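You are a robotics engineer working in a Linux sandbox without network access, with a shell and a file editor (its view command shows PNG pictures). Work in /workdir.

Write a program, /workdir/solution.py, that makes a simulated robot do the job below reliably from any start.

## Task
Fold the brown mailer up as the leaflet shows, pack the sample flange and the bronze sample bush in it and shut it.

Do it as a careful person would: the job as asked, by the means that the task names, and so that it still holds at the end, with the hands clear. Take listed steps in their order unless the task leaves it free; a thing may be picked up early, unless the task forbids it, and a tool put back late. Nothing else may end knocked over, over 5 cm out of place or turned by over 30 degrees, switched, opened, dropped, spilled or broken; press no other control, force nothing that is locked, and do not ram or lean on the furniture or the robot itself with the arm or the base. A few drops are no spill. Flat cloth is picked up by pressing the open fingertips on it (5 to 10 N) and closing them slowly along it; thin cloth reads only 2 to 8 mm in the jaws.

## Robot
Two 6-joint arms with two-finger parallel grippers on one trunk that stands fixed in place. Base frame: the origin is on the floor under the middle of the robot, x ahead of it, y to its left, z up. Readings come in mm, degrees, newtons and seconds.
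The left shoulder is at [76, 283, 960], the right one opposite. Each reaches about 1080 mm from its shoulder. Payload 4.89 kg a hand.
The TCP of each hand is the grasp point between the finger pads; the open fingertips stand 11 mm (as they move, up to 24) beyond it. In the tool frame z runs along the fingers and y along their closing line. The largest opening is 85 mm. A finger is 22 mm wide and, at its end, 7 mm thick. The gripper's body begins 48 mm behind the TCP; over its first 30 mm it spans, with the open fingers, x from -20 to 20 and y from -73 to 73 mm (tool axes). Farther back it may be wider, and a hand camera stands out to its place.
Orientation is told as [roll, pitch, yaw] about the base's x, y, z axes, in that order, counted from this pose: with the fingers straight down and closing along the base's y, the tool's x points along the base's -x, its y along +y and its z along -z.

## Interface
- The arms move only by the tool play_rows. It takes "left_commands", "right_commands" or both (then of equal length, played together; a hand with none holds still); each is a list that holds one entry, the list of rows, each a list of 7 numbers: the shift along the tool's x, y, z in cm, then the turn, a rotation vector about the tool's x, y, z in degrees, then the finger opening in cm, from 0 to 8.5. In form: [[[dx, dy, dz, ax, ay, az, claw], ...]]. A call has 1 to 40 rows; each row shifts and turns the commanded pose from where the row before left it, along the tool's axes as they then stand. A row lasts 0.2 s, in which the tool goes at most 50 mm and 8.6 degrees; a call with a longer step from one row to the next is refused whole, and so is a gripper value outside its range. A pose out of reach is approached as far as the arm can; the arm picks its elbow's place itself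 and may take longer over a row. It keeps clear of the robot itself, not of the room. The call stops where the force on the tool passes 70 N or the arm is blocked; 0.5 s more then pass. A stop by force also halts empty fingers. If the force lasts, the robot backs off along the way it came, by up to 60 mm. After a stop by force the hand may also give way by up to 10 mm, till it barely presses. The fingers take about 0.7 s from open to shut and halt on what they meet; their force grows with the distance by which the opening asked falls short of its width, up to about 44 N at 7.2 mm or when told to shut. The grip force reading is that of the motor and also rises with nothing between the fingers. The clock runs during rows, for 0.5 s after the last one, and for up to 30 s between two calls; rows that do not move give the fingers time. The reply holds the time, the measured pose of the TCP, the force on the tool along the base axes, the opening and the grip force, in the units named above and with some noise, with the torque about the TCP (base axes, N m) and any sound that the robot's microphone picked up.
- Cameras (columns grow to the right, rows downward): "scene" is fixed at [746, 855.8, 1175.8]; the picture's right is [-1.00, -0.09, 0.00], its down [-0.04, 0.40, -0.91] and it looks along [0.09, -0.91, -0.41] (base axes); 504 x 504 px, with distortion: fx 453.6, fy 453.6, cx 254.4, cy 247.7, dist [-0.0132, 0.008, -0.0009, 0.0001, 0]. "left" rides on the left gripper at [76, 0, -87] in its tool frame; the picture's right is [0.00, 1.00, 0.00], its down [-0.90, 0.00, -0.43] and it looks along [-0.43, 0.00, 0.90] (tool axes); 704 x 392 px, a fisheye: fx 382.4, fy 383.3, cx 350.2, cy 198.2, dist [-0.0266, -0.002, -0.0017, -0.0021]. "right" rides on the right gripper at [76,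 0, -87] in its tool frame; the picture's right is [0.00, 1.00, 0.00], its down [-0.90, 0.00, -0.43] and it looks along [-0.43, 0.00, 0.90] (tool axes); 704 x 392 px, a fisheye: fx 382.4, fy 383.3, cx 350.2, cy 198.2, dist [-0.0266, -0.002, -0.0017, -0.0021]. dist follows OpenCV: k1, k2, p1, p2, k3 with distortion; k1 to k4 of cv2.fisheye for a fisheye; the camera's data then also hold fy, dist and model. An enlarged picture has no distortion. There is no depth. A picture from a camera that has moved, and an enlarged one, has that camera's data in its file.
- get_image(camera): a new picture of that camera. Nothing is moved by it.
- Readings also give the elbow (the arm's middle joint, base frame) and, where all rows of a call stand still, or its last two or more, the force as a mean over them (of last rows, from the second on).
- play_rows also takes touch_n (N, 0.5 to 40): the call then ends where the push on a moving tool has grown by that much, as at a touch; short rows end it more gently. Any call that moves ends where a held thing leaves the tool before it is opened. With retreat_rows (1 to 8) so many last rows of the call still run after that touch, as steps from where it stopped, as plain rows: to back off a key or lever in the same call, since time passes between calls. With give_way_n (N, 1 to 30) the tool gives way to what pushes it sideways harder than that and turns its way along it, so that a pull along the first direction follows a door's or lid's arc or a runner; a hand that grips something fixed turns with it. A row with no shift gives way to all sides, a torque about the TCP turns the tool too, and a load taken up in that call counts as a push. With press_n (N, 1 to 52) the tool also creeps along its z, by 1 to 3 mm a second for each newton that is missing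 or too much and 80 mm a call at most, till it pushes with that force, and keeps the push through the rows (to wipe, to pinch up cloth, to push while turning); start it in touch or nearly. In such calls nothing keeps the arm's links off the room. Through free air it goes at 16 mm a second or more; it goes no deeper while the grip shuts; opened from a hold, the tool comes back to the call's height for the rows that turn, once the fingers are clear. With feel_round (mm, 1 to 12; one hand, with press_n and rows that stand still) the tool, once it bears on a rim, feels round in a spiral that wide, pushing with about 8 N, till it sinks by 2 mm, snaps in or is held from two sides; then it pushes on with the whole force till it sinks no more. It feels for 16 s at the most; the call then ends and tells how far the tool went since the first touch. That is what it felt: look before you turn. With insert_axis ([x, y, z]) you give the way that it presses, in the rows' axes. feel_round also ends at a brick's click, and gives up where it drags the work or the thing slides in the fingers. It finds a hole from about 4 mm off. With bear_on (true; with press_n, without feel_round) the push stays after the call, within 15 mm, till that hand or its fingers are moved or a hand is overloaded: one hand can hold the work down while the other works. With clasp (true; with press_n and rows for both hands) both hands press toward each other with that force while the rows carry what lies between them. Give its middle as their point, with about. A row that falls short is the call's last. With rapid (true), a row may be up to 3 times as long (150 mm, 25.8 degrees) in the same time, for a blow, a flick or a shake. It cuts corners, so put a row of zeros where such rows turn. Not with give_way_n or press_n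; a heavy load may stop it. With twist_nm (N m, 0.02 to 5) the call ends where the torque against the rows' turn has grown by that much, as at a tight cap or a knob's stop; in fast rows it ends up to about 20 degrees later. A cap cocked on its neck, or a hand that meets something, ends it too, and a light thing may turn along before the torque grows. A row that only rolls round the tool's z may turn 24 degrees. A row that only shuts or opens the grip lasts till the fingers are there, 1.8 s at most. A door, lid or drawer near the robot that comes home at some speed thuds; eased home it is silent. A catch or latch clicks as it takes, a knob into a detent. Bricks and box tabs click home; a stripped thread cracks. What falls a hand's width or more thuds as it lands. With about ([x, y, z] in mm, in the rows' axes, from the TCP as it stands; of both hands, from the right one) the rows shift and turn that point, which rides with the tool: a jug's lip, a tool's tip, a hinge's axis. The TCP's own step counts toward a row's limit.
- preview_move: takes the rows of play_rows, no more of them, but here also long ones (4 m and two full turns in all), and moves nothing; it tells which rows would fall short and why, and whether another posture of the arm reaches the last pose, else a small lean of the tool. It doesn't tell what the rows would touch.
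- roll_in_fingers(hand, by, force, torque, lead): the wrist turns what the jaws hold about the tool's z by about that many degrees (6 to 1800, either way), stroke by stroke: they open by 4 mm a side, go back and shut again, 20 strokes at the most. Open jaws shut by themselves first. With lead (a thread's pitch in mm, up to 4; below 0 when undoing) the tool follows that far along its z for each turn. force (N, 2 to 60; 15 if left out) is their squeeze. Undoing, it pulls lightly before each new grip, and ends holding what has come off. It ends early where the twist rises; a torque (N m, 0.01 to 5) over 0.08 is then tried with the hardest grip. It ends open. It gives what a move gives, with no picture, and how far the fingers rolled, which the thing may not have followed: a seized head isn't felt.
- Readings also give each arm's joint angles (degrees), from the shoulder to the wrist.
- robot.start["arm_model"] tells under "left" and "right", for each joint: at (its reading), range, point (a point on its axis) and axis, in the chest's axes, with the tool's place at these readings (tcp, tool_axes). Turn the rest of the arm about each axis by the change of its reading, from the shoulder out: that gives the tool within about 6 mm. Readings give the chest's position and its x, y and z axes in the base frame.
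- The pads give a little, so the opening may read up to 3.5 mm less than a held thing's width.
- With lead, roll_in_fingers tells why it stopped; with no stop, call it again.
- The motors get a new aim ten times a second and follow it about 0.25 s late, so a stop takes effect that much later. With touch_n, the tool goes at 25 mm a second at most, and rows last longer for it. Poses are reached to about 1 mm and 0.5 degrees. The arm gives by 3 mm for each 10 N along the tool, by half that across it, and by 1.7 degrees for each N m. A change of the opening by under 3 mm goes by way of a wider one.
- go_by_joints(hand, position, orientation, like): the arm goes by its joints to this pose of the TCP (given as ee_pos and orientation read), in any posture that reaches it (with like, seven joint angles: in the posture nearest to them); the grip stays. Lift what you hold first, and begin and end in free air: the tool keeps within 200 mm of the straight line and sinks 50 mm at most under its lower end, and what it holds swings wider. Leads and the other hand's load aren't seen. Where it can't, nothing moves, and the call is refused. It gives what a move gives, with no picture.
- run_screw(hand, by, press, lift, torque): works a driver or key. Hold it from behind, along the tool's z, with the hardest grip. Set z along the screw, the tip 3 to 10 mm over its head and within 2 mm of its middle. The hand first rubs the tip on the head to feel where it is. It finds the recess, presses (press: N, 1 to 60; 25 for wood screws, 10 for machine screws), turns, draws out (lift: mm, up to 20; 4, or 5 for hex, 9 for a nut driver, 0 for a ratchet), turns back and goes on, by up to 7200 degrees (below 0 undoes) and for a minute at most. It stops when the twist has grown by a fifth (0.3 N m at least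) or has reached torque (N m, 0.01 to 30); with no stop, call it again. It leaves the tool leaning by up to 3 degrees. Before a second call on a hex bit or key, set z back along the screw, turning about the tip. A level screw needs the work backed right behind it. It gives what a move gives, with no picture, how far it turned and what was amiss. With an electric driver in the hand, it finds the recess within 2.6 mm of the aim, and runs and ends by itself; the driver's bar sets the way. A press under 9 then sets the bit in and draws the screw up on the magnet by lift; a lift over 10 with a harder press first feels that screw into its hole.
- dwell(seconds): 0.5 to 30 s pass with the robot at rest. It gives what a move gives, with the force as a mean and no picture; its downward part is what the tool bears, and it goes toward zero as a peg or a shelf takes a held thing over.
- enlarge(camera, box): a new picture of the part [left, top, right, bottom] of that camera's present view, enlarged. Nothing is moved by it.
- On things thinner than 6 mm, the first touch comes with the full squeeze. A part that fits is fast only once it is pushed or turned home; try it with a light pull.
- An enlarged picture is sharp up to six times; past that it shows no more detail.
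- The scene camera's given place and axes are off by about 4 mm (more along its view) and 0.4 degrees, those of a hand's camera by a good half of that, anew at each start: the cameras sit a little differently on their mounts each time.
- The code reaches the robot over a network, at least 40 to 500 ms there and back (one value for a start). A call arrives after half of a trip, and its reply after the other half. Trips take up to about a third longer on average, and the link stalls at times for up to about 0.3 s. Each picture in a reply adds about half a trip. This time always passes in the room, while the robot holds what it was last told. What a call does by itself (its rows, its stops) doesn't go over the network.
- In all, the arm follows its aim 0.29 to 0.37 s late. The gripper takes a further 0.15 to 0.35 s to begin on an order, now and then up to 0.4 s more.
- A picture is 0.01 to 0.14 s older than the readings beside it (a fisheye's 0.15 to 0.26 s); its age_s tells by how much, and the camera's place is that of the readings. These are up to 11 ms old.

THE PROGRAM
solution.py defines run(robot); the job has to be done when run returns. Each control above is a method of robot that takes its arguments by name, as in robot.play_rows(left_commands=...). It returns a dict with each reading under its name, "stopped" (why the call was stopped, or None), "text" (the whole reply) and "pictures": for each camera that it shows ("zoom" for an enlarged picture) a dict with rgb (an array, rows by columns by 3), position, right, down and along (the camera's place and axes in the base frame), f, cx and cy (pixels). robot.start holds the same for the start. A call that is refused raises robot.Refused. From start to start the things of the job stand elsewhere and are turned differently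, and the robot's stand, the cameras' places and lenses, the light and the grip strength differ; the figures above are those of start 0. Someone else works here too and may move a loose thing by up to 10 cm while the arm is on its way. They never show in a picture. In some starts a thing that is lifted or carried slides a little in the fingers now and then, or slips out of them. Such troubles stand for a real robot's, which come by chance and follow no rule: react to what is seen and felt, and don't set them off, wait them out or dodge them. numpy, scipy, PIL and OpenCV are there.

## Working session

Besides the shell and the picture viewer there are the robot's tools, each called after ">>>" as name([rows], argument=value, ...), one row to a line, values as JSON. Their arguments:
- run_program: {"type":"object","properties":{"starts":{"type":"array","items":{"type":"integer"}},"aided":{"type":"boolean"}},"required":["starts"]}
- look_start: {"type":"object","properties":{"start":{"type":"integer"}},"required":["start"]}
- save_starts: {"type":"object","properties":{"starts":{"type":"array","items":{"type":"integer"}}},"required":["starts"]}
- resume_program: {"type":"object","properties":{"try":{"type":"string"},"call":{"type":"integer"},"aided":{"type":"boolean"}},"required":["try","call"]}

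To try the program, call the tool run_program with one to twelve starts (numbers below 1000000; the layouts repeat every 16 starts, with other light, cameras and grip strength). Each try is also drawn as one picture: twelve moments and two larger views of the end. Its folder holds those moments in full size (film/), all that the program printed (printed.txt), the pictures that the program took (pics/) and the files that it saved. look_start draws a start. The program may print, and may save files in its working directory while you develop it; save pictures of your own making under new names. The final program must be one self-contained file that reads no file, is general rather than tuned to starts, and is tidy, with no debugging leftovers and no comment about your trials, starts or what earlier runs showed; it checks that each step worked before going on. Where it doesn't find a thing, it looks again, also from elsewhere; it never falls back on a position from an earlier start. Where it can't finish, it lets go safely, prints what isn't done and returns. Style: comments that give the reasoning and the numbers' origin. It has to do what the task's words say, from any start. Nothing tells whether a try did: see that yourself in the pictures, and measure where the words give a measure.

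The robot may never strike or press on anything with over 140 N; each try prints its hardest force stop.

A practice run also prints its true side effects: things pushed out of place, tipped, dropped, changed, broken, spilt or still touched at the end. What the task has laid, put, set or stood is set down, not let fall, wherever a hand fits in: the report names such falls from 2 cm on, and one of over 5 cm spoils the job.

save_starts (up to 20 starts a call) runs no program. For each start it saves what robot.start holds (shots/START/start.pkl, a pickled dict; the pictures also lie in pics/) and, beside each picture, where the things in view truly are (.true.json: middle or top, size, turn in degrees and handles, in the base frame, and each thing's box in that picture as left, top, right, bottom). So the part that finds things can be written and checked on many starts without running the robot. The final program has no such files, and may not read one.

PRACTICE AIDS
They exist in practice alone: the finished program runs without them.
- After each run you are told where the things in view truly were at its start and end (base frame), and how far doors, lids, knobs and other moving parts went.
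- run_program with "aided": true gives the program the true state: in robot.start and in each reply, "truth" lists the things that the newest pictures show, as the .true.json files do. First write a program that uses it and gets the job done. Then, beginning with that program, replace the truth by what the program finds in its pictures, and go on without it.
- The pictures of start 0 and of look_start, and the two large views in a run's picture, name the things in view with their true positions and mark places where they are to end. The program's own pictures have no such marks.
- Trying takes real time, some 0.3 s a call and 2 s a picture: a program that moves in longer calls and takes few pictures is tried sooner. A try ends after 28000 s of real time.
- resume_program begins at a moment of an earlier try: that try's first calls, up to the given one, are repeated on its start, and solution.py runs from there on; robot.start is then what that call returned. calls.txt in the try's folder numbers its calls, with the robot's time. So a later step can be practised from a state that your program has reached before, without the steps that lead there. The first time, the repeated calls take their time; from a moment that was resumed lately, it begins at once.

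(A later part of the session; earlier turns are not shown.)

```bash
cd /workdir; cat src/b_vision.py
```

```text
# ---------------------------------------------------------------- the mailer's model


def cutting_pattern():
    """Panel name -> (parent, outward direction, distance of its crease, outline)."""

    def both_halves(half):
        return half + [(u, -v) for u, v in half[::-1]]

    def across(half):
        return half + [(-u, v) for u, v in half[::-1]]

    notch = [(-113 + 11 * cos(a), 11 * sin(a)) for a in (90, 55, 20)]
    corner = [(246 + 22 * cos(a), 55.7 + 22 * sin(a)) for a in (90, 68, 45, 22, 0)]
    ear = [(55, EAR_V), (111, EAR_V), (110, 113), (95.5, 138.5), (60, 138.5), (55, 132)]
    wing = [(116, WING_V), (117, 90.5), (120, 99.5), (126, 108.5), (135, 117.5),
            (146, 126.5), (158, 134.5), (188, 134.5), (206, WING_V)]
    pattern = {
        "base": (None, (0, 0), 0, both_halves([(-HALF_U, HALF_V), (HALF_U, HALF_V)])),
        "front": ("base", (-1, 0), HALF_U, both_halves([(-HALF_U, 91), (-113, 91)] + notch)),
        "back": ("base", (1, 0), HALF_U, both_halves([(HALF_U, 91), (113, 91)])),
        "lid": ("back", (1, 0), 113, both_halves([(113, 83), (213.3, 83)])),
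        "tuck": ("lid", (1, 0), 213.3, both_halves([(213.3, 77.7)] + corner)),
    }
    for hand, s in SIGN.items():
        for name, parent, crease, outline in (
            ("front ear", "front", EAR_V, [(-u, v) for u, v in ear]),
            ("back ear", "back", EAR_V, ear),
            ("wing", "lid", WING_V, wing),
            ("side", "base", HALF_V, across([(53.5, HALF_V), (53.5, 155.5)])),
            ("ridge", f"{hand} side", 155.5, across([(53.5, 155.5), (49, 161.7)])),
            ("inner", f"{hand} ridge", 161.7, across([(49, 161.7), (46.2, 221.5), (9.5, 221.5), (8, 224.5)])),
        ):
            pattern[f"{hand} {name}"] = (parent, (0, s), crease, [(u, s * v) for u, v in outline])
    return pattern


class Panel:
    """One flat piece of card, with points every 5 mm round its outline."""

    def __init__(self, parent, outward, crease, outline):
        self.parent = parent
        self.pivot = vec(*outward, 0) * crease
        self.axis = np.cross(vec(*outward, 0), UP)
        corners = np.array([(u, v, 0) for u, v in outline], float)
        if np.cross(corners, np.roll(corners, -1, 0))[:, 2].sum() < 0:
            corners = corners[::-1]
        rim, points, normals = [], [], []
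        for a, b in zip(corners, np.roll(corners, -1, 0)):
            length = np.linalg.norm(b - a)
            count = max(1, round(length / 5))
            rim += [a + (b - a) * k / count for k in range(count)]
            points += [a + (b - a) * (k + 0.5) / count for k in range(count)]
            normals += [np.cross(b - a, UP) / length] * count
        self.rim, self.points, self.normals = np.array(rim), np.array(points), np.array(normals)
        self.reach = self.points @ vec(*outward, 0) - crease  # distance from the crease


PANELS = {name: Panel(*entry) for name, entry in cutting_pattern().items()}
MOUNT = {hand: [f"{hand} camera {k}" for k in range(6)] for hand in HANDS}


def panel_frames(state):
    """Rotation and shift of each panel, for a state that holds the mailer's place
    (x, y, z, turn) and, under each panel's name, how far its crease is folded."""
    frames = {}
    for name, panel in PANELS.items():
        if panel.parent is None:
            frames[name] = rot(UP, state["turn"]), vec(state["x"], state["y"], state["z"] + SKIN)
        else:
            axes, origin = frames[panel.parent]
            fold = rot(panel.axis, state[name])
            frames[name] = axes @ fold, origin + axes @ (panel.pivot - fold @ panel.pivot)
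    return frames


def outlines(state):
    return [PANELS[name].rim @ axes.T + origin for name, (axes, origin) in panel_frames(state).items()]


def edge_points(state):
    """All outline points, their outward directions and their panels' normals."""
    rows = [(PANELS[name].points @ axes.T + origin, PANELS[name].normals @ axes.T,
             np.tile(axes[:, 2], (len(PANELS[name].points), 1)))
            for name, (axes, origin) in panel_frames(state).items()]
    return [np.concatenate(column) for column in zip(*rows)]


# ---------------------------------------------------------------- seeing


def fill(shape, polygons):
    mask = np.zeros(shape, np.uint8)
    for polygon in polygons:
        cv2.fillPoly(mask, [np.round(polygon * 16).astype(np.int32)], 1, shift=4)
    return mask


def sample(image, pixels):
    """The image's values at a 2D array of pixel positions; 0 outside it."""
    pixels = pixels.astype(np.float32)
    return cv2.remap(np.asarray(image, np.float32), pixels[..., 0], pixels[..., 1], cv2.INTER_LINEAR)


class View:
    """A hand camera's picture, sorted by colour into bench, card, bronze and steel."""

    def __init__(self, hand, picture):
        self.hand, self.camera = hand, picture
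        rgb = cv2.GaussianBlur(picture["rgb"].astype(np.float32), (0, 0), 0.7)
        self.light = rgb.mean(2)
        # Each camera has its own colour cast. The bench fills a good part of every
        # picture and is the bluest thing in it: scale red to 0.69 of blue there.
        red, blue = rgb[..., 0], rgb[..., 2]
        ratio = ((red + 1) / (blue + 1))[self.light >= np.percentile(self.light, 25)]
        red = red * 0.69 / np.median(ratio[ratio < 1.2 * np.percentile(ratio, 3)])
        self.blueness = blue - red
        # In any brightness this is about -0.12 on the bench, -0.04 on steel, 0 on
        # paper and the black hands, 0.13 on card and over 0.25 on bronze.
        warmth = -self.blueness / (3 * self.light + 10)
        self.bench = (warmth < -0.07) & (self.blueness > 10)
        self.card = (warmth > 0.07) & (self.blueness < -12)
        self.bronze = (warmth > 0.19) & self.card
        self.steel = ~self.bench & (warmth < 0.03) & (self.light > 45)

    def project(self, points, state):
        """Pixels of base frame points, with the state's correction of the mount."""
        camera, error = self.camera, [state[key] for key in MOUNT[self.hand]]
        axes = np.array([camera["right"], camera["down"], camera["along"]]).T
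        local = ((points - camera["position"]) @ axes - error[:3]) @ rot(error[3:], 1)
        radius = np.hypot(local[..., 0], local[..., 1]) + 1e-9
        angle = np.minimum(np.arctan2(radius, local[..., 2]), 1.3)  # past the picture's corners
        bent = angle * (1 + sum(k * angle ** (2 * i + 2) for i, k in enumerate(camera["dist"])))
        return (local[..., :2] * (bent / radius)[..., None] * (camera["f"], camera["fy"])
                + (camera["cx"], camera["cy"]))

    def silhouette(self, state):
        return fill(self.light.shape, [self.project(line, state) for line in outlines(state)])

    def overlap(self, state, backed):
        """Card less bench pixels under the model; card counts where the bench backs it,
        because the floor has much the same colour."""
        covered = self.silhouette(state) > 0
        return int((self.card & backed)[covered].sum()) - int(self.bench[covered].sum())

    def belies(self, state):
        """Whether bench shows where the model has card, beyond its slots and cuts."""
        covered = cv2.erode(self.silhouette(state), np.ones((5, 5))) > 0
        return self.bench[covered].sum() >= 0.02 * covered.sum()

    def match(self, state, search):
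        """Pair the model's silhouette with the nearest step from card to bench."""
        points, outward, normals = edge_points(state)
        pixels = self.project(points, state)
        along = self.project(points + np.cross(normals, outward), state) - pixels
        across = along[:, ::-1] * (1, -1) / (np.linalg.norm(along, axis=1, keepdims=True) + 1e-9)
        across *= np.sign(((self.project(points + outward, state) - pixels) * across).sum(1))[:, None]
        # Of the card's two faces, the one that lies farther out makes the silhouette.
        face = SKIN * np.sign(((self.project(points + normals, state) - pixels) * across).sum(1))
        pixels = self.project(points + face[:, None] * normals, state)
        steps = np.arange(-search - 6, search + 6)
        rays = pixels[:, None] + steps[:, None] * across[:, None]
        free = sample(self.silhouette(state), rays[:, search + 8:search + 12]).max(1) < 0.3
        blue, bench, card = (sample(image, rays) for image in (self.blueness, self.bench, self.card))
        k = np.arange(6, len(steps) - 5)
        level = 0.3 * blue[:, k + 3]
        # The cut edge is dark, so the card's colour may begin a few pixels inside.
        step = ((blue[:, k] < level) & (blue[:, k + 1] >= level) & (bench[:, k + 3] > 0.5)
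                & (bench[:, k + 5] > 0.5) & (card[:, k - 2] + card[:, k - 4] + card[:, k - 6] > 0.9))
        found = np.nonzero(free & step.any(1))[0]
        best = np.where(step, np.abs(steps[k] + 0.5), np.inf).argmin(1)[found]
        inner, outer = blue[found, k[best]], blue[found, k[best] + 1]
        offset = steps[k[best]] + (level[found, best] - inner) / (outer - inner)
        return found, face[found, None], across[found], pixels[found] + offset[:, None] * across[found]

    def crease_angle(self, state, name, angles):
        """(angle, contrast) at which a panel's cut edges fit the picture best.

        This works against card as well: the flutes show in a cut as dashes about 7 mm apart."""
        panel, scores = PANELS[name], []
        along = np.cross(panel.normals, UP)[:, None] * np.arange(-5, 6)[:, None]
        for angle in angles:
            axes, origin = panel_frames({**state, name: angle})[name]
            light = sample(self.light, self.project((panel.points[:, None] + along) @ axes.T + origin, state))
            rise, fall = light[:, 3:8] - light[:, :5], light[:, 3:8] - light[:, 6:]
            dashes = np.sqrt(np.maximum(rise * fall, 0)).mean(1) / (light.mean(1) + 30)
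            sight = self.camera["position"] - origin
            weight = np.maximum(panel.normals @ axes.T @ sight, 0) * (panel.reach > 8) + 1e-9
            scores.append(np.average(np.minimum(dashes, 0.1), weights=weight))
        return float(angles[np.argmax(scores)]), max(scores)


def fit(views, state, spread):
    """Adjust the entries of state named in spread (their standard deviations) to the
    pictures. Returns the new state and the number of edge points that agree with it."""
    keys, sigma = list(spread), np.array(list(spread.values()), float)
    prior = np.array([state[key] for key in keys])
    state = dict(state)

    def misfit(trial):
        points, _, normals = edge_points(trial)
        return np.concatenate([
            ((view.project(points[found] + face * normals[found], trial) - seen) * across).sum(1)
            for view, (found, face, across, seen) in zip(views, matches)])

    for search in (24, 24, 16, 12, 8, 6, 4, 4):
        matches = [view.match(state, search) for view in views]
        error = misfit(state)
        slope = np.stack([(misfit({**state, key: state[key] + 0.05}) - error) / 0.05 for key in keys], 1)
        # Cauchy weights; neighbours on an edge err alike, so each counts as 2 px of noise.
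        weight = 0.25 / (1 + (error / (search / 4)) ** 2)
        now = np.array([state[key] for key in keys])
        change = np.linalg.solve((slope.T * weight) @ slope + np.diag(sigma**-2),
                                 (slope.T * weight) @ error + (now - prior) / sigma**2)
        state.update(zip(keys, now - change))
    return state, int((np.abs(misfit(state)) < 1.5).sum())


class Plan:
    """The bench from above: pictures laid onto the level plane at height z."""

    CELL = 2.0
    CORNER = vec(400, -760)  # with SHAPE, all that the arms can reach in front
    SHAPE = (760, 440)

    def __init__(self, views, state, z):
        rows, columns = np.indices(self.SHAPE)
        self.xy = np.stack([columns, rows], -1) * self.CELL + self.CORNER
        points = np.dstack([self.xy, np.full(self.SHAPE, z)])
        layers = np.zeros((*self.SHAPE, 4), np.float32)
        for view in views:
            colours = np.dstack([view.bench, view.card, view.bronze, view.steel])
            layers = np.maximum(layers, sample(colours, view.project(points, state)))
        self.bench, self.card, self.bronze, self.steel = cv2.split(layers)

    def cover(self, polygons):
        return fill(self.SHAPE, [(polygon[:, :2] - self.CORNER) / self.CELL for polygon in polygons])

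    def distance_to(self, mask):
        return cv2.distanceTransform((mask == 0).astype(np.uint8), cv2.DIST_L2, 5) * self.CELL

    def front_edge(self):
        """The bench's edge as (x at y = 0, direction of its inward normal), or None."""
        solid = cv2.morphologyEx((self.bench > 0.45).astype(np.uint8), cv2.MORPH_OPEN, np.ones((9, 9)))
        rows = np.nonzero(solid.any(1))[0]
        if len(rows) < 100:
            return None
        x, y = self.xy[rows, solid[rows].argmax(1)].T
        # Card may hide a stretch of it: take the line that most rows agree on.
        lines = [np.polyfit(y[[i, j]], x[[i, j]], 1)
                 for i in range(0, len(rows) - 50, 12) for j in range(i + 50, len(rows), 12)]
        agree = max((np.abs(np.polyval(line, y) - x) < 3 for line in lines), key=np.sum)
        slope, offset = np.polyfit(y[agree], x[agree] - self.CELL / 2, 1)
        return (offset, -np.degrees(np.arctan(slope))) if agree.sum() > 80 else None

    def find_blank(self, state, on_bench):
        """The place where the flat pattern covers most card and is ringed by most bench."""
        evidence = cv2.resize(((self.card - self.bench) * on_bench).astype(np.float32), None,
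                              fx=0.5, fy=0.5, interpolation=cv2.INTER_AREA)
        cell, half = 2 * self.CELL, 75
        evidence = np.pad(evidence, half)
        best = -np.inf, None
        for turn in range(-180, 180, 3):
            lines = outlines({**state, "x": 0, "y": 0, "turn": turn})
            shape = fill((2 * half + 1,) * 2, [line[:, :2] / cell + half for line in lines])
            template = 2.0 * shape - cv2.dilate(shape, np.ones((7, 7)))
            _, score, _, at = cv2.minMaxLoc(cv2.matchTemplate(evidence, template.astype(np.float32), cv2.TM_CCORR))
            if score > best[0]:
                x, y = self.CORNER + cell * vec(*at) + self.CELL / 2
                best = score, {**state, "x": x, "y": y, "turn": turn}
        return best[1]

    def find_disc(self, metal, radius):
        """(score up to 1, middle) of the best disc of that metal on bench or card."""
        half = int((radius + 14) / self.CELL)
        distance = np.hypot(*(np.indices((2 * half + 1,) * 2) - half)) * self.CELL
        disc = (distance < radius).astype(np.float32)
        ring = (np.abs(distance - radius - 11) < 3).astype(np.float32)
        layer = getattr(self, metal)
        ground = np.clip(self.bench + self.card - self.bronze, 0, 1)
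        score = cv2.filter2D(layer, -1, disc / disc.sum()) * cv2.filter2D(ground, -1, ring / ring.sum()) ** 2
        middle = self.xy.reshape(-1, 2)[score.argmax()]
        weight = layer * (np.linalg.norm(self.xy - middle, axis=2) < radius + 8) + 1e-12
        return score.max(), np.tensordot(weight, self.xy, 2) / weight.sum()
```

```bash
cd /workdir; wc src/*; sed -n 1,330p src/d_job.py
```

```text
   67   359  2138 src/a_head.py
  286  1942 15165 src/b_vision.py
   95   492  4676 src/c_arms.py
  688  4637 37207 src/d_job.py
  102   442  5633 src/devtail.py
 1238  7872 64819 total
# ---------------------------------------------------------------- the job

BENCH_HEIGHT = 740.0  # nominal, good enough for finding things; a fingertip then measures it
LOOSE = {"x": 8, "y": 8, "turn": 4}  # how far the mailer may creep during one step
STANDING = {"back": 8, "lid": 2}  # how well the lean of the raised back wall and lid is known

# How far behind the bench's edge the base's middle lies for each stage.
WALLS_DEPTH = 48  # the front wall overhangs, and the base can still be pinned down
SIDES_DEPTH = 20  # 26 of each side flap overhang too, room for a finger
LID_DEPTH = 85  # the box stands wholly on the bench


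class Part:
    """A round sample: its metal, radius, the height of its widest ring, its width
    in the jaws and the height of the fingertips when they take it."""

    def __init__(self, name, metal, radius, waist, width, grip_height):
        self.name, self.metal, self.radius, self.waist = name, metal, radius, waist
        self.width, self.grip_height = width, grip_height
        self.xy = None


def swing(radius, angle, stand_off=SKIN):
    """(outward, up) from a crease to a point that stands off the back of its folded flap."""
    return vec(radius * cos(angle) + stand_off * sin(angle), radius * sin(angle) - stand_off * cos(angle))


def between(start, end, share):
    return {**start, "x": start["x"] + share * (end["x"] - start["x"]),
            "y": start["y"] + share * (end["y"] - start["y"]),
            "turn": start["turn"] + share * wrap(end["turn"] - start["turn"])}


def near(state, goal):
    """Only the overhang matters much; 2 degrees change it by 8 at a flap's end."""
    return (abs(state["x"] - goal["x"]) < 4.5 and abs(state["y"] - goal["y"]) < 20
            and abs(wrap(state["turn"] - goal["turn"])) < 2)


class Job:
    def __init__(self, robot):
        self.robot, self.arms = robot, Arms(robot)
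        self.state = dict.fromkeys([*PANELS, *MOUNT["left"], *MOUNT["right"], "x", "y", "turn"], 0.0)
        self.state["z"] = BENCH_HEIGHT
        self.edge_x = self.edge_turn = self.plan = self.carrier = None
        # The flange is taken by its hub, just above its plate.
        self.parts = [Part("flange", "steel", 27, 4, 27, 10.5), Part("bush", "bronze", 19, 8.5, 38, 6)]

    # ---- places and poses

    def on_bench(self, depth, along):
        """The point that lies so far behind the bench's edge and so far to the left."""
        return vec(self.edge_x, 0, self.state["z"]) + rot(UP, self.edge_turn) @ vec(depth, along, 0)

    def patch(self, depth, half_width):
        """The outline of a patch of bench that begins at its edge."""
        corners = [(0, -half_width), (depth, -half_width), (depth, half_width), (0, half_width), (0, -half_width)]
        return np.array([self.on_bench(*point) for a, b in zip(corners, corners[1:]) for point in np.linspace(a, b, 25)])

    def depth(self, point):
        """How far behind the bench's edge points lie."""
        return (point[..., :2] - (self.edge_x, 0)) @ vec(cos(self.edge_turn), sin(self.edge_turn))

    def placed(self, depth, along=0):
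        """The mailer's state if it lay there, square to the edge."""
        x, y, _ = self.on_bench(depth, along)
        return {**self.state, "x": x, "y": y, "turn": self.edge_turn}

    def at(self, point, state=None):
        """From mailer coordinates to the base frame."""
        state = state or self.state
        return vec(state["x"], state["y"], state["z"]) + rot(UP, state["turn"]) @ vec(*point)

    def local(self, xy):
        """From the base frame to (u, v)."""
        return (xy - (self.state["x"], self.state["y"])) @ rot(UP, self.state["turn"])[:2, :2]

    def pose(self, hand, point, axes, opening=0, corner=(0, 0, 0)):
        """The pose that brings a corner of the fingertips (tool axes) to a point of the mailer."""
        mirror = np.diag([1, SIGN[hand], 1])
        centre = vec(*point) - axes @ (vec(*corner) + UP * tip_length(opening))
        return self.at(mirror @ centre), rot(UP, self.state["turn"]) @ mirror @ axes @ mirror, opening

    def go(self, hand, *waypoints, **options):
        return self.arms.move({hand: [self.pose(hand, *waypoint) for waypoint in waypoints]}, **options)

    def stand_by(self, hand):
        self.go(hand, ((-20, 240, 190), lean(15, 8)))

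    def tip_height(self, hand):
        return self.arms.tip(hand)[2] - self.state["z"]

    # ---- looking

    def view(self, hand):
        return View(hand, self.robot.get_image(camera=hand)["pictures"][hand])

    def view_from(self, hand, *viewpoint):
        self.go(hand, viewpoint, rest=2)  # a picture is up to 0.26 s older than its camera's place
        return self.view(hand)

    def overviews(self):
        """Pairs of pictures from 37 cm above the bench, each pair from other places."""
        for reach, side, ahead in ((640, 200, 10), (700, 380, 20), (600, 330, 0), (740, 160, 25)):
            self.arms.move({hand: [(vec(reach, SIGN[hand] * side, self.state["z"] + 370), lean(0, ahead), 0)]
                            for hand in HANDS}, speed=200, rest=2)
            yield [self.view(hand) for hand in HANDS]

    def survey(self):
        """Find the bench's edge, the blank and the parts, adding viewpoints until all are seen."""
        views = []
        for pair in self.overviews():
            views += pair
            self.plan = Plan(views, self.state, self.state["z"])
            edge = self.plan.front_edge()
            if edge is None:
                continue
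            self.edge_x, self.edge_turn = edge
            rough = self.plan.find_blank(self.state, self.depth(self.plan.xy) > 0)
            self.state, agreeing = fit(views, rough, LOOSE)
            if agreeing > 150 and all([self.spot(part, views) for part in self.parts]):
                return
        raise Trouble("the bench, the flat mailer and the two parts were not all found")

    def spot(self, part, views):
        """Note where the part lies, if one of the pictures shows it."""
        height = self.state["z"] + part.waist
        score, xy = max((Plan([view], self.state, height).find_disc(part.metal, part.radius) for view in views),
                        key=lambda found: found[0])
        if score > 0.5:
            part.xy = xy
        return score > 0.5

    def calibrate(self):
        """Feel the bench's height, then measure how the hand cameras sit on their mounts:
        the flat blank is the target, seen with each hand turned both ways."""
        self.stand_by("right")
        self.go("left", ((30, 60, 20), lean()), rest=1)
        if not self.go("left", ((30, 60, -6), lean()), speed=8, touch_n=2):
            raise Trouble("the bench was not felt under the mailer")
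        self.state["z"] += self.tip_height("left") - 2 * SKIN
        views = []
        for hand in HANDS:
            views += [self.view_from(hand, *viewpoint) for viewpoint in (
                ((60, 50, 300), lean(yaw=45)), ((60, 90, 300), lean(yaw=-50)), ((0, 140, 190), lean(15, 5)))]
            self.stand_by(hand)
        mounts = {key: sigma for hand in HANDS for key, sigma in zip(MOUNT[hand], (2.5,) * 3 + (0.25,) * 3)}
        self.state, agreeing = fit(views, self.state, {**LOOSE, **mounts})
        edge = Plan(views, self.state, self.state["z"]).front_edge()
        if agreeing < 400 or edge is None:
            raise Trouble("the flat mailer was lost from sight")
        self.edge_x, self.edge_turn = edge

    def likeliest(self, view, states):
        backed = fill(view.light.shape, [view.project(self.patch(420, 500), self.state)]) > 0
        return max(states, key=lambda state: view.overlap(state, backed))

    def peek(self, hand):
        """Look at the half folded mailer from this hand's side and bring its state up to date."""
        for viewpoint in (((0, 140, 190), lean(15, 5)), ((10, 190, 300), lean(12, 5))):
            view = self.view_from(hand, *viewpoint)
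            state, agreeing = fit([view], self.state, {**LOOSE, **STANDING})
            if agreeing < 40 or view.belies(state):  # it has been moved: search 10 cm round
                shifts = range(-100, 101, 20)
                state = self.likeliest(view, (
                    {**self.state, "x": self.state["x"] + dx, "y": self.state["y"] + dy, "turn": self.state["turn"] + turn}
                    for dx in shifts for dy in shifts for turn in range(-30, 31, 10)))
                state, agreeing = fit([view], state, {**LOOSE, **STANDING})
            if agreeing >= 40 and not view.belies(state):
                self.state = state
                return view
        raise Trouble("the mailer does not look as it should at this stage")

    def measure(self, view, name, low, high):
        """The fold of a panel's crease by its cut edges, or 0 if they aren't seen in that range."""
        angle, contrast = view.crease_angle(self.state, name, np.arange(low, high))
        if contrast < 0.012:  # plain card gives up to 0.01, a cut edge several times as much
            return 0
        self.state[name] = angle
        return angle

    # ---- the parts

    def over(self, part, xy, height, ahead, opening):
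        """The pose that holds the part with its foot this high above the bench."""
        axes = lean(0, ahead, yaw=self.edge_turn)
        tips = vec(*xy[:2], self.state["z"] + height + part.grip_height + PAD * sin(ahead))
        return tips - axes[:, 2] * tip_length(part.width), axes, opening

    def in_box(self, part):
        return self.state["left side"] > 0 and (np.abs(self.local(part.xy)) < (HALF_U, HALF_V)).all()

    def holds(self, hand):
        return self.arms.opening(hand) > 12  # the parts are 17 high, however they lie

    def pick(self, part):
        """Take hold of the part, wherever it lies by now. Returns the hand and its lean."""
        for _ in range(8):
            hand = "left" if part.xy[1] > self.state["y"] else "right"
            # A vertical hand reaches 926 from the arm's base axis; the wrist is 266 behind the tips.
            short = np.linalg.norm(part.xy - (60, 420 * SIGN[hand])) - 880
            ahead = np.degrees(np.arcsin(np.clip(short / 266, sin(8), sin(35))))
            self.arms.move({hand: [self.over(part, part.xy, 90, ahead, 85)]}, rest=2)
            expected = part.xy
            if not self.spot(part, [self.view(hand)]):
                if not any(self.spot(part, pair) for pair in self.overviews()):
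                    raise Trouble(f"the {part.name} is nowhere to be seen")
                continue
            if np.linalg.norm(part.xy - expected) > 15:
                continue
            self.arms.move({hand: [self.over(part, part.xy, height, ahead, 68) for height in (70, 22)]}, speed=100, rest=1)
            # Slowly for the last stretch: the part may have been moved under a fingertip.
            if not self.arms.move({hand: [self.over(part, part.xy, 0, ahead, 68)]}, speed=25, touch_n=5):
                self.arms.fingers(hand, 0)
                if self.holds(hand):
                    part.width, self.carrier = self.arms.opening(hand), hand
                    return hand, ahead
                self.arms.fingers(hand, 68)
            self.arms.shift([hand], UP * 90)
        raise Trouble(f"the {part.name} could not be gripped")

    def move_part(self, part, route):
        """Carry the part along route(hand), a list of (place, height), and set it down at its
        end. Returns False if it was lost on the way; part.xy then tells where, roughly."""
        hand, ahead = self.pick(part)
        *stations, (place, floor) = route(hand)
        for xy, height in (*stations, (place, floor + 8)):
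            self.arms.move({hand: [self.over(part, xy, height, ahead, 0)]}, speed=100, laden=True)
            part.xy = self.arms.tip(hand)[:2]
            if not self.holds(hand):
                break
        else:
            self.arms.move({hand: [self.over(part, place, floor - 5, ahead, 0)]}, speed=12, laden=True, touch_n=3)
        arrived, self.carrier = self.holds(hand), None
        if arrived:
            self.arms.fingers(hand, part.width + 8)
        self.arms.shift([hand], UP * (110 - self.tip_height(hand)))
        return arrived

    def clear_work_area(self, strokes):
        """Set aside a part that the blank would sweep or the hands would meet. True if none is in the way."""
        swept = [line for start, end in strokes for k in np.linspace(0, 1, 12) for line in outlines(between(start, end, k))]
        # The flaps reach 225 to each side, and the hand that goes under the lid works 290 deep.
        clearance = self.plan.distance_to(self.plan.cover([*swept, self.patch(330, 250)]))
        for part in self.parts:
            distance = np.linalg.norm(self.plan.xy - part.xy, axis=2)
            if clearance.flat[distance.argmin()] > part.radius + 20:
                continue
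            room = self.plan.distance_to((self.plan.bench < 0.5) & (distance > part.radius + 25))
            good = (clearance > part.radius + 45) & (room > 65) & (np.abs(self.depth(self.plan.xy) - 160) < 60)
            if not good.any():
                raise Trouble(f"there is no room to set the {part.name} aside")
            place = self.plan.xy[good][distance[good].argmin()]
            self.move_part(part, lambda hand: [(part.xy, 12), (place, 12), (place, 0)])
            return False
        return True

    def pack(self, part, place):
        """Bring the part low to the box's side, lift it just over the wall and set it down inside."""

        def route(hand):
            beside = self.at((-5, SIGN[hand] * 190, 0))
            approach = [(part.xy, 12), (beside, 12), (beside, 76)]
            if abs(self.local(part.xy)[1]) < 190:
                approach = [(part.xy, 76)]
            return [*approach, (place, 76), (place, 2 * SKIN)]

        for _ in range(5):
            self.move_part(part, route)
            hand = min(HANDS, key=lambda name: np.linalg.norm(self.arms.tip(name)[:2] - part.xy))
            if abs(self.local(part.xy)[1]) < 150:
                seen = self.spot(part, [self.view_from(hand, (5, 20, 120), lean(), 85)])
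                self.go(hand, ((-10, 190, 130), lean(0, 8)))
                if seen and self.in_box(part):
                    self.stand_by(hand)
                    return
        raise Trouble(f"the {part.name} is not in the box")

    def pack_parts(self):
        """Side by side, 31 from the middle: the fingers then clear both the wall and the other part."""
        side = np.sign(self.local(self.parts[0].xy)[1])
        for part in self.parts:
            self.pack(part, self.at((-2, 31 * side, 0)))
            side = -np.sign(self.local(part.xy)[1])

    # ---- bringing the blank to the edge

    def plan_strokes(self):
        """(start, end) of drags that each turn the blank by 45 degrees at most, so the hands stay apart."""
        askew = wrap(self.state["turn"] - self.edge_turn)
        count = int(abs(askew) / 45) + 1
        # While it is being turned it stays 110 behind the edge, where it cannot tip off.
        stations = [{**self.placed(110), "turn": self.edge_turn + askew * k / count} for k in range(count - 1, 0, -1)]
        stations = [self.state, *stations, self.placed(WALLS_DEPTH)]
        return list(zip(stations, stations[1:]))

    def drag(self, goal, behind, aside):
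        """Slide the blank under two fingertips, which end so far behind and beside its middle."""

        def poses(hand, shares, height):
            contact = rot(UP, self.edge_turn - goal["turn"]) @ vec(behind, SIGN[hand] * aside, height)
            axes = lean(15 * SIGN[hand], 8, yaw=self.edge_turn)
            return [(self.at(contact, between(self.state, goal, k)) - axes[:, 2] * tip_length(0), axes, 0) for k in shares]

        self.arms.move({hand: poses(hand, [0], 70) + poses(hand, [0], 9) for hand in HANDS})
        # Still rows build up the push; the card then follows about 85 % of the fingers' way.
        shares = [0] * 7 + list(np.linspace(0, 1 / 0.85, 9))
        self.arms.move({hand: poses(hand, shares, 9) for hand in HANDS}, speed=45, rest=1, press_n=7)
        self.arms.shift(HANDS, UP * 70)

    def bring_to_edge(self):
        for _ in range(16):
            self.survey()
            strokes = self.plan_strokes()
            if not self.clear_work_area(strokes):
                continue
            goal = strokes[0][1]
            if len(strokes) > 1:
                self.drag(goal, 0, 88)  # however it is turned, there is card within 100 of its middle
            elif near(self.state, goal):
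                return
            else:
                self.drag(goal, 20, 135)
        raise Trouble("the flat mailer could not be brought to the bench's edge")

    def pin(self, depth, u, ahead):
        """Have the mailer at this depth, with the open right hand on its base and right flap."""
        for _ in range(5):
            self.peek("left")
            if not near(self.state, self.placed(depth)):
```

```bash
cd /workdir; sed -n 330,690p src/d_job.py
```

```text
            if not near(self.state, self.placed(depth)):
                self.drag(self.placed(depth), 12, 185)  # on the flaps, clear of the raised wings
                continue
            self.go("right", *[(point, lean(0, ahead), 85) for point in
                               ((-5, 170, 95), (-5, 105, 90), (0, 105, 30), (u, 105, 7))])
            self.arms.press_down("right", 32, bear_on=True)
            self.peek("left")
            if abs(self.depth(self.at((0, 0, 0))) - depth) < 8:
                return
            self.unpin()
        raise Trouble("the mailer could not be pinned down at the bench's edge")

    def unpin(self):
        self.arms.shift(["right"], UP * 40)
        self.go("right", ((-10, 105, 90), lean(0, 10), 85), ((-15, 190, 110), lean(15, 8)))

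    # ---- front and back wall
    # A crease springs back to about 0.6 * (its fold - 12 degrees), and takes a few seconds
    # to set. So each flap is folded to some 150 degrees and held there, to end upright.

    def raise_back_wall(self):
        """The lid lies flat on the bench, so see-saw it up: push the overhanging front down,
        slip the other hand's lower finger under the tuck, pin the base, and swing it all over."""

        def under_lid(angle):
            # The finger's width and thickness decide which of its corners bears.
            u, z = swing(188, angle, SKIN + PAD * sin(angle) + 12 * max(0, cos(angle)) + 6 * max(0, -cos(angle)))
            return (HALF_U + u, 56, SKIN + z), *spatula

        def behind_wall(angle, radius, out, ahead, v=40):
            u, z = swing(radius, angle)
            return (HALF_U + u, v, SKIN + z), lean(out, ahead), 85, (PAD, 48.5, 0)

        presser, spatula = (lean(0, 62), 85, (PAD, 0, 0)), (lean(62), 85, (0, 42.5, 0))
        self.arms.move({"left": [self.pose("left", point, *presser) for point in ((-92, 30, 50), (-92, 30, 10))],
                        "right": [self.pose("right", point, *spatula) for point in ((236, 150, 70), (236, 105, 30))]})
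        self.go("left", ((-90, 30, -13), *presser), speed=25)
        self.go("right", ((236, 100, 16), *spatula), ((236, 56, 16), *spatula), speed=80)
        pin = 18 - self.depth(self.at((0, 0, 0)))  # any nearer to the edge, and the base tips
        self.go("left", *[(point, *presser) for point in ((-90, 30, 15), (pin, 30, 14), (pin, 30, 5))], speed=50)
        self.arms.press_down("left", 30, bear_on=True)
        self.go("right", *map(under_lid, np.linspace(10, 130, 16)))
        # Past 135 the ears meet the side flaps and the lid's crease would yield: push the wall itself.
        self.go("right", behind_wall(130, 150, 50, -10, 50), behind_wall(130, 100, 40, -15),
                behind_wall(130, 48, 30, -15), speed=100)
        self.go("right", *[behind_wall(angle, 48, 30, -15) for angle in (139, 148, 157, 165)], speed=25, rest=25)
        resisted = np.linalg.norm(self.arms.force("right")) > 4  # the crease alone takes 3 N here
        self.go("right", behind_wall(130, 48, 35, -15), behind_wall(105, 48, 50, -20), behind_wall(85, 48, 60, -20),
                behind_wall(65, 55, 60, -20, 60), behind_wall(60, 70, 60, -20, 170), speed=100)
        self.go("right", ((0, 220, 130), lean(20, 6), 85))
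        self.arms.shift(["left"], UP * 50)
        self.go("left", ((-60, 120, 120), lean(10, 30)))
        return resisted

    def raise_front_wall(self):
        """Lift the overhanging wall from below with the shut fingers and push it over."""

        def under_wall(angle, gap=0):
            # At first the wall's edge rides on the fingers' side, later their tips bear on its face.
            radius, up_the_pad = (WALL, 15) if angle < 35 else (46.5, 0)
            u, z = swing(radius, angle, SKIN + gap)
            return (-HALF_U - u, 30, SKIN + z), lean(0, np.clip(177 - angle, 35, 55)), 0, (-PAD, 0, -up_the_pad)

        self.go("left", ((-140, 30, 30), lean(0, 55)), ((-135, 30, -20), lean(0, 55)), under_wall(0, 5))
        self.go("left", *map(under_wall, np.linspace(0, 162, 24)), speed=50, rest=25)
        self.go("left", *map(under_wall, np.linspace(162, 75, 8)), ((-100, 60, 70), lean(0, 50)))

    def raise_walls(self):
        for _ in range(3):
            self.bring_to_edge()
            self.calibrate()
            if self.raise_back_wall():
                break
        else:
            raise Trouble("the back wall did not come up")
        # Meeting the side flaps leaves the ears bent back a little.
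        self.state.update({"back": 86, "left back ear": -12, "right back ear": -12})
        self.pin(WALLS_DEPTH, 19, 8)  # between the lid and where the front wall will come down
        for _ in range(3):
            self.raise_front_wall()
            self.state.update({"front": 86, "left front ear": -12, "right front ear": -12})
            if self.measure(self.peek("left"), "front", 40, 110) >= 82:
                self.unpin()
                return
        raise Trouble("the front wall does not stay up")

    # ---- ears and sides

    def fold_ear(self, hand, wall):
        """Sweep the ear round its crease with the shut fingers, low down so that its wall yields little."""
        end = 1 if wall == "back" else -1

        def behind_ear(angle):
            v, u = swing(32, angle) if angle > 0 else (32, 50 * sin(angle) - SKIN)
            axes = lean(50, yaw=-max(angle, 0) / 12.5 if wall == "back" else 0)
            # The bearing corner changes sides as the ear passes the fingers' own direction.
            return (end * (52 - u), EAR_V + v, 20), axes, 0, (end * PAD * np.clip((90 - angle) / 15, -1, 1), -6, 0)

        def free(u, v, z):
            return (end * u, v, z), lean(50)

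        self.go(hand, free(30, 175, 110), free(105, 165, 45), free(108, 150, 22), behind_ear(-60))
        self.go(hand, *map(behind_ear, np.linspace(-60, 165, 20)), speed=60, rest=20)
        self.go(hand, *map(behind_ear, np.linspace(153, 94, 6)), free(15, 115, 22), free(15, 150, 50), speed=100)
        self.state[f"{hand} {wall} ear"] = 92

    def straighten(self, hand, wall):
        """Push a wall upright: leaning out by over 6 degrees, it lifts its ear into the side's way."""
        end = 1 if wall == "back" else -1
        axes = lean(50, yaw=-12 if wall == "back" else 0)  # turned so that the hand stays behind the wing
        self.go(hand, ((end * 15, 165, 55), lean(50)), ((end * 105, 160, 50), axes), ((end * 105, 75, 50), axes))
        self.go(hand, ((end * 51, 75, 50), axes, 0, (end * PAD, 0, 0)), speed=60, rest=3)
        self.go(hand, ((end * 85, 75, 50), axes), ((end * 85, 175, 60), axes), ((0, 180, 100), lean(40)))
        self.state[wall] = 86

    def fold_ears(self, hand):
        unfolded = leaning = ("front", "back")
        for _ in range(3):
            for wall in ("front", "back"):
                if wall in unfolded:
                    self.fold_ear(hand, wall)
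                if wall in unfolded or wall in leaning:
                    self.straighten(hand, wall)
            view = self.peek(hand)
            self.measure(view, "front", 60, 105)
            unfolded = [wall for wall in ("front", "back") if self.measure(view, f"{hand} {wall} ear", -30, 125) < 75]
            leaning = [wall for wall in ("front", "back") if self.state[wall] < 82]
            if not unfolded and not leaning:
                return
        raise Trouble(f"the {hand} ears do not stay in place")

    def curl_side(self, hand):
        """Lift the flap by its overhanging corner and curl it over the ears.

        A push folds whichever crease it has the longest lever on. So the flap comes up straight,
        and only when the outer wall rests on the ears do the next two creases yield in turn."""

        def outside(side, ridge, radius, gap):
            """(v, z) near the inner wall's outer face, with the first two creases folded so far."""
            return vec(HALF_V, SKIN) + swing(SIDE, side, 0) + swing(RIDGE + radius, side + ridge, SKIN + gap)

        overhang = -18 - self.depth(self.at((0, SIGN[hand] * 215, 0)))  # the finger clears the edge by 7
        lower = 45, (0, 22.5, 0)
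        self.go(hand, *[((overhang, v, z), lean(45, 10), *lower) for v, z in ((240, 50), (232, 5), (222, -12), (203, -26))])
        path = [((np.interp(side, (20, 70), (overhang, -15)), *outside(side, ridge, radius, gap)),
                 lean(out, np.interp(side, (20, 70), (10, 4))), *lower)
                for side, ridge, radius, gap, out in (
                    (5, 0, 41, 16, 45), (15, 0, 40, 11, 45), (30, 0, 37, 6, 45), (45, 0, 33, 0, 45),
                    (60, 0, 28, 0, 40), (75, 0, 26, 0, 30), (92, 0, 26, 0, 20),
                    (93, 20, 26, 0, 15), (93, 40, 26, 0, 15), (93, 60, 26, 0, 15), (92, 80, 26, 0, 15))]
        self.go(hand, *path[:7], speed=70)
        self.go(hand, *path[7:], speed=40)
        # Let it spring half back, and take it up again with the inner finger, which is to end inside the box.
        self.go(hand, ((-15, 80, 110), lean(15, 4), *lower), ((-15, 150, 140), lean(20, 4), *lower))
        inner = 36, (0, -21, 0)
        self.go(hand, ((-8, 195, 135), lean(35, 4), *inner), ((-8, 185, 75), lean(35, 4), *inner))
        self.go(hand, *[((-8, *outside(side, ridge, 28, gap)), lean(out, 4), *inner) for side, ridge, gap, out in (
            (50, 45, 5, 25), (60, 50, 4, 20), (72, 55, 3, 12), (85, 60, 2, 5), (91, 70, 1, 0), (91, 88, 0, 0))], speed=50)

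    def lock_side(self, hand):
        """Come down astride the wall, squeeze the inner wall onto the ears and push its tab into the slot."""
        upright, clicks = lean(0, 4), self.arms.clicks
        for _ in range(3):
            self.go(hand, ((-8, 78, 55), upright, 36), ((-8, 78, 24), upright, 36), speed=40)
            # The outer finger stays by the outer wall while the inner one closes in.
            self.go(hand, *[((-8, 95 - gap / 2, 24), upright, gap) for gap in (32, 26, 20, 14)], rest=3)
            self.go(hand, ((-8, 90, 24), upright, 8), ((-8, 90, 24), upright, 0), rest=5)
            if not self.grips_wall(hand):
                raise Trouble(f"the {hand} side did not come between the fingers")
            # The tab is over its slot only while squeezed. At half the grip the outer
            # finger slides, and the inner one takes its wall down: that needs 30 N.
            self.arms.fingers(hand, 7)
            self.arms.press_down(hand, 36, rest=12)
            self.arms.fingers(hand, 40)
            self.go(hand, ((-8, 90, 90), upright, 40), ((-5, 89, 90), upright, 0), rest=3)
            self.go(hand, ((-5, 89, 70), upright, 0))
            self.arms.press_down(hand, 25, rest=15)
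            # Right home, the wall's top is 64 high under this push; with the tab on the floor, 66.5.
            locked = self.tip_height(hand) < 65.3 and (self.arms.clicks > clicks or self.tip_height(hand) > 62)
            self.arms.shift([hand], UP * 25)
            if locked:
                self.state.update({f"{hand} {name}": 90 for name in ("side", "ridge", "inner", "front ear", "back ear")})
                return
            self.go(hand, ((-8, 80, 80), upright, 40), rest=3)
        raise Trouble(f"the {hand} side's tab did not go into its slot")

    def grips_wall(self, hand):
        return 7 < self.arms.opening(hand) < 14  # a side is three layers and two gaps: 9.5

    def grip_side(self, hand, u=-8, ahead=4, z=35):
        self.go(hand, ((u - 45 * sin(ahead), 90, z + 45), lean(0, ahead), 30), rest=1)
        self.go(hand, ((u, 90, z), lean(0, ahead), 30), speed=80)
        self.arms.fingers(hand, 4)
        if not self.grips_wall(hand):
            raise Trouble(f"the {hand} side wall is not where it should stand")

    def release_side(self, hand):
        self.arms.fingers(hand, 30)
        self.arms.shift([hand], -60 * self.arms.aim[hand][1][:, 2])

    def slide_box(self, hand, goal):
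        """Slide the box by its gripped side wall."""
        position, axes = self.arms.pose(hand)
        turn = rot(UP, goal["turn"] - self.state["turn"])
        target = self.at((0, 0, 0), goal) + turn @ (position - self.at((0, 0, 0)))
        self.arms.move({hand: [(position + UP, axes, 4), (target + UP, turn @ axes, 4), (target, turn @ axes, 4)]}, speed=60)
        self.state = goal

    def build_sides(self):
        self.pin(SIDES_DEPTH, 7, 12)
        for hand in HANDS:
            self.fold_ears(hand)
            self.curl_side(hand)
            self.lock_side(hand)
            if hand == "left":  # the finished wall is the handle from here on
                self.grip_side("left")
                self.unpin()
                self.slide_box("left", self.placed(SIDES_DEPTH))
                self.peek("right")
        self.stand_by("right")
        self.slide_box("left", self.placed(LID_DEPTH, 20))
        self.release_side("left")
        self.peek("left")
        self.stand_by("left")

    # ---- the lid

    def fold_wing(self, hand):
        """Sweep the wing round like an ear. Resting just past square, it enters the box by itself."""

        def behind_wing(angle):
            crease = np.interp(angle, (-50, 0, 60, 120), (60, 50, 50, 66))  # the lid yields forward, then back
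            v, u = swing(38, angle)
            return ((crease - u, WING_V + (v if angle > 0 else 38), 116), lean(58, yaw=max(angle, 0) / 15), 0,
                    (PAD * np.clip((90 - angle) / 15, -1, 1), -6, 0))

        for fold in (163, 168, 173):
            self.go(hand, ((0, 175, 130), lean(58)), ((100, 165, 116), lean(58)), behind_wing(-50))
            self.go(hand, *map(behind_wing, np.linspace(-50, fold, 20)), speed=60, rest=20)
            self.go(hand, *map(behind_wing, np.linspace(152, 86, 7)), ((15, 130, 116), lean(58)),
                    ((0, 170, 130), lean(40)), speed=100)
            self.state[f"{hand} wing"] = 93
            if self.measure(self.peek(hand), f"{hand} wing", 60, 125) >= 86:
                return
        raise Trouble(f"the {hand} wing does not stay folded")

    def fold_tuck(self, hand):
        """Take the tuck loosely between the fingers, just above its crease, and tip it forward.

        It is not overfolded: its spring against the front wall is what keeps the lid shut."""

        def across(u, z, ahead, opening):
            return (u, 0, z), lean(0, ahead, -90), opening

        crease = RIM + LID
        self.go(hand, ((-30, 150, 240), lean(0, 10, -30), 55), across(48, 238, 8, 55), across(52, crease + 14, 8, 55))
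        self.go(hand, across(52, crease + 12, 8, 5), rest=4)
        # Up to 82 degrees: any flatter, and the wrist's housing comes near the bench.
        self.go(hand, *[across(np.interp(angle, (8, 25), (54, 48)) - 12 * sin(angle), crease + 12 * cos(angle), angle, 5)
                        for angle in np.linspace(8, 82, 14)], rest=5)
        self.go(hand, across(38, 170, 68, 42), across(30, 178, 55, 48), across(-10, 212, 50, 48), across(25, 228, 10, 42))
        self.state.update(lid=3, tuck=42)

    def lower_lid(self, hand):
        """Bring the lid down with the fingers astride the tuck's crease.

        The tuck's tip passes inside the front wall only if it is folded by over 107 degrees
        (the triangle of lid, tuck and the box's depth), so it is held at 121 till it is in."""

        def astride(lid, tuck):
            """The front finger on the tuck, 32 from the crease, and the rear one on the lid, 42 away."""
            rise, droop = 90 - lid, lid + tuck - 90
            crease = vec(HALF_U - LID * cos(rise), -10, RIM + LID * sin(rise))
            point = crease + 32 * vec(-cos(droop), 0, -sin(droop)) + SKIN * vec(-sin(droop), 0, cos(droop))
            below_lid = (crease - point) @ vec(sin(rise), 0, cos(rise)) + SKIN
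            return point, lean(0, max(3, np.degrees(np.arcsin(below_lid / 42)) - rise), -90), 42, (0, 21, 0)

        def on_lid(z, ahead, opening):
            return (4, -10, z), lean(0, ahead, -90), opening, (0, -opening / 2, 0)

        lid, tuck = self.state["lid"], self.state["tuck"]
        self.go(hand, astride(lid, tuck - 17), astride(lid, tuck),
                *[astride(max(lid, a), max(tuck, b)) for a, b in ((12, 50), (20, 68), (28, 82))], speed=60)
        self.go(hand, *[astride(*angles) for angles in ((35, 95), (40, 110), (45, 121))], speed=40)
        self.go(hand, *[astride(*angles) for angles in ((51, 121), (57, 121))], speed=40)
        self.go(hand, *[astride(*angles) for angles in ((62, 121), (67, 119))], speed=40)
        # The tip is 13 deep now. The front finger makes way, and the rear one goes on pushing.
        self.go(hand, on_lid(82, 8, 52), on_lid(76, 0, 66), on_lid(62, -5, 72), speed=20, rest=10)
        self.arms.shift([hand], UP * 80, speed=60)

    def press_home(self, hand):
        """Push the front wall upright again after the tuck has slid down it, then the lid's edge down."""
        tipped, upright = lean(0, 15, -90), lean(0, 0, -90)
        self.go(hand, ((-85, -30, 110), tipped), ((-80, -30, 50), tipped), rest=2)
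        self.go(hand, ((-57, -30, 50), tipped), speed=25, rest=10)
        self.go(hand, ((-75, -30, 50), tipped), ((-70, -10, 90), tipped), ((-42, 0, 90), upright), ((-42, 0, 72), upright))
        self.arms.press_down(hand, 8, rest=25)
        self.arms.shift([hand], UP * 50)

    def lid_is_down(self, hand, least):
        """Measure the lid's angle from the side. With its tuck outside, it springs half open."""
        view = self.view_from(hand, (30, 150, 150), lean(45))
        rough = self.likeliest(view, [{**self.state, "back": 90, "lid": lid, "tuck": tuck}
                                      for lid in range(0, 91, 6) for tuck in ((92,) if lid > 70 else (0, 30, 60, 100))])
        self.state, agreeing = fit([view], rough, {**LOOSE, "lid": 6, "front": 3})
        return agreeing >= 40 and self.state["lid"] >= least

    def shut(self):
        self.peek("right")
        self.grip_side("right")
        self.fold_wing("left")
        self.grip_side("left", -22, 20, 42)  # in front of the folded wing
        self.release_side("right")
        self.fold_wing("right")
        # A finger behind the back wall sets it upright and keeps the box from being pushed away.
        backstop = lean(60, yaw=-10), 0, (PAD, 0, 0)
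        self.go("right", ((20, 190, 130), lean(45)), *[(point, *backstop) for point in ((110, 190, 70), (85, 25, 50))])
        self.go("right", ((53, 25, 50), *backstop), speed=60)
        self.release_side("left")
        self.peek("left")
        for _ in range(4):
            if self.state["lid"] < 15 and self.state["tuck"] < 20:
                self.fold_tuck("left")
            else:
                self.go("left", ((-30, 150, 240), lean(0, 10, -30), 42), ((-20, -10, 230), lean(0, 5, -90), 42))
            self.lower_lid("left")
            if self.lid_is_down("left", 74):
                self.press_home("left")
                if self.lid_is_down("left", 85):
                    self.go("right", ((100, 40, 50), lean(60)), ((100, 190, 80), lean(60)))
                    return
        raise Trouble("the lid does not stay shut")

    def let_go(self):
        """Set down what is carried, open what grips, and lift both hands clear."""
        if self.carrier:
            self.arms.shift([self.carrier], -UP * self.tip_height(self.carrier), speed=20, touch_n=3)
        for hand in HANDS:
            if self.arms.opening(hand) > 2:
                self.arms.fingers(hand, min(85, self.arms.opening(hand) + 15))
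            self.arms.shift([hand], -70 * self.arms.aim[hand][1][:, 2], speed=60)
            self.arms.shift([hand], UP * max(0, 240 - self.tip_height(hand)), speed=100)


def run(robot):
    job = Job(robot)
    steps = [("raising the front and back wall", job.raise_walls), ("locking the sides", job.build_sides),
             ("packing the parts", job.pack_parts), ("shutting the lid", job.shut)]
    try:
        while steps:
            steps[0][1]()
            steps.pop(0)
        print("The mailer is folded, packed and shut.")
    except (Trouble, robot.Refused) as trouble:
        print(f"Stopped: {trouble}. Not done: {', '.join(name for name, _ in steps)}.")
    try:
        job.let_go()
    except (Trouble, robot.Refused) as trouble:
        print(f"The hands could not be lifted clear: {trouble}.")
```

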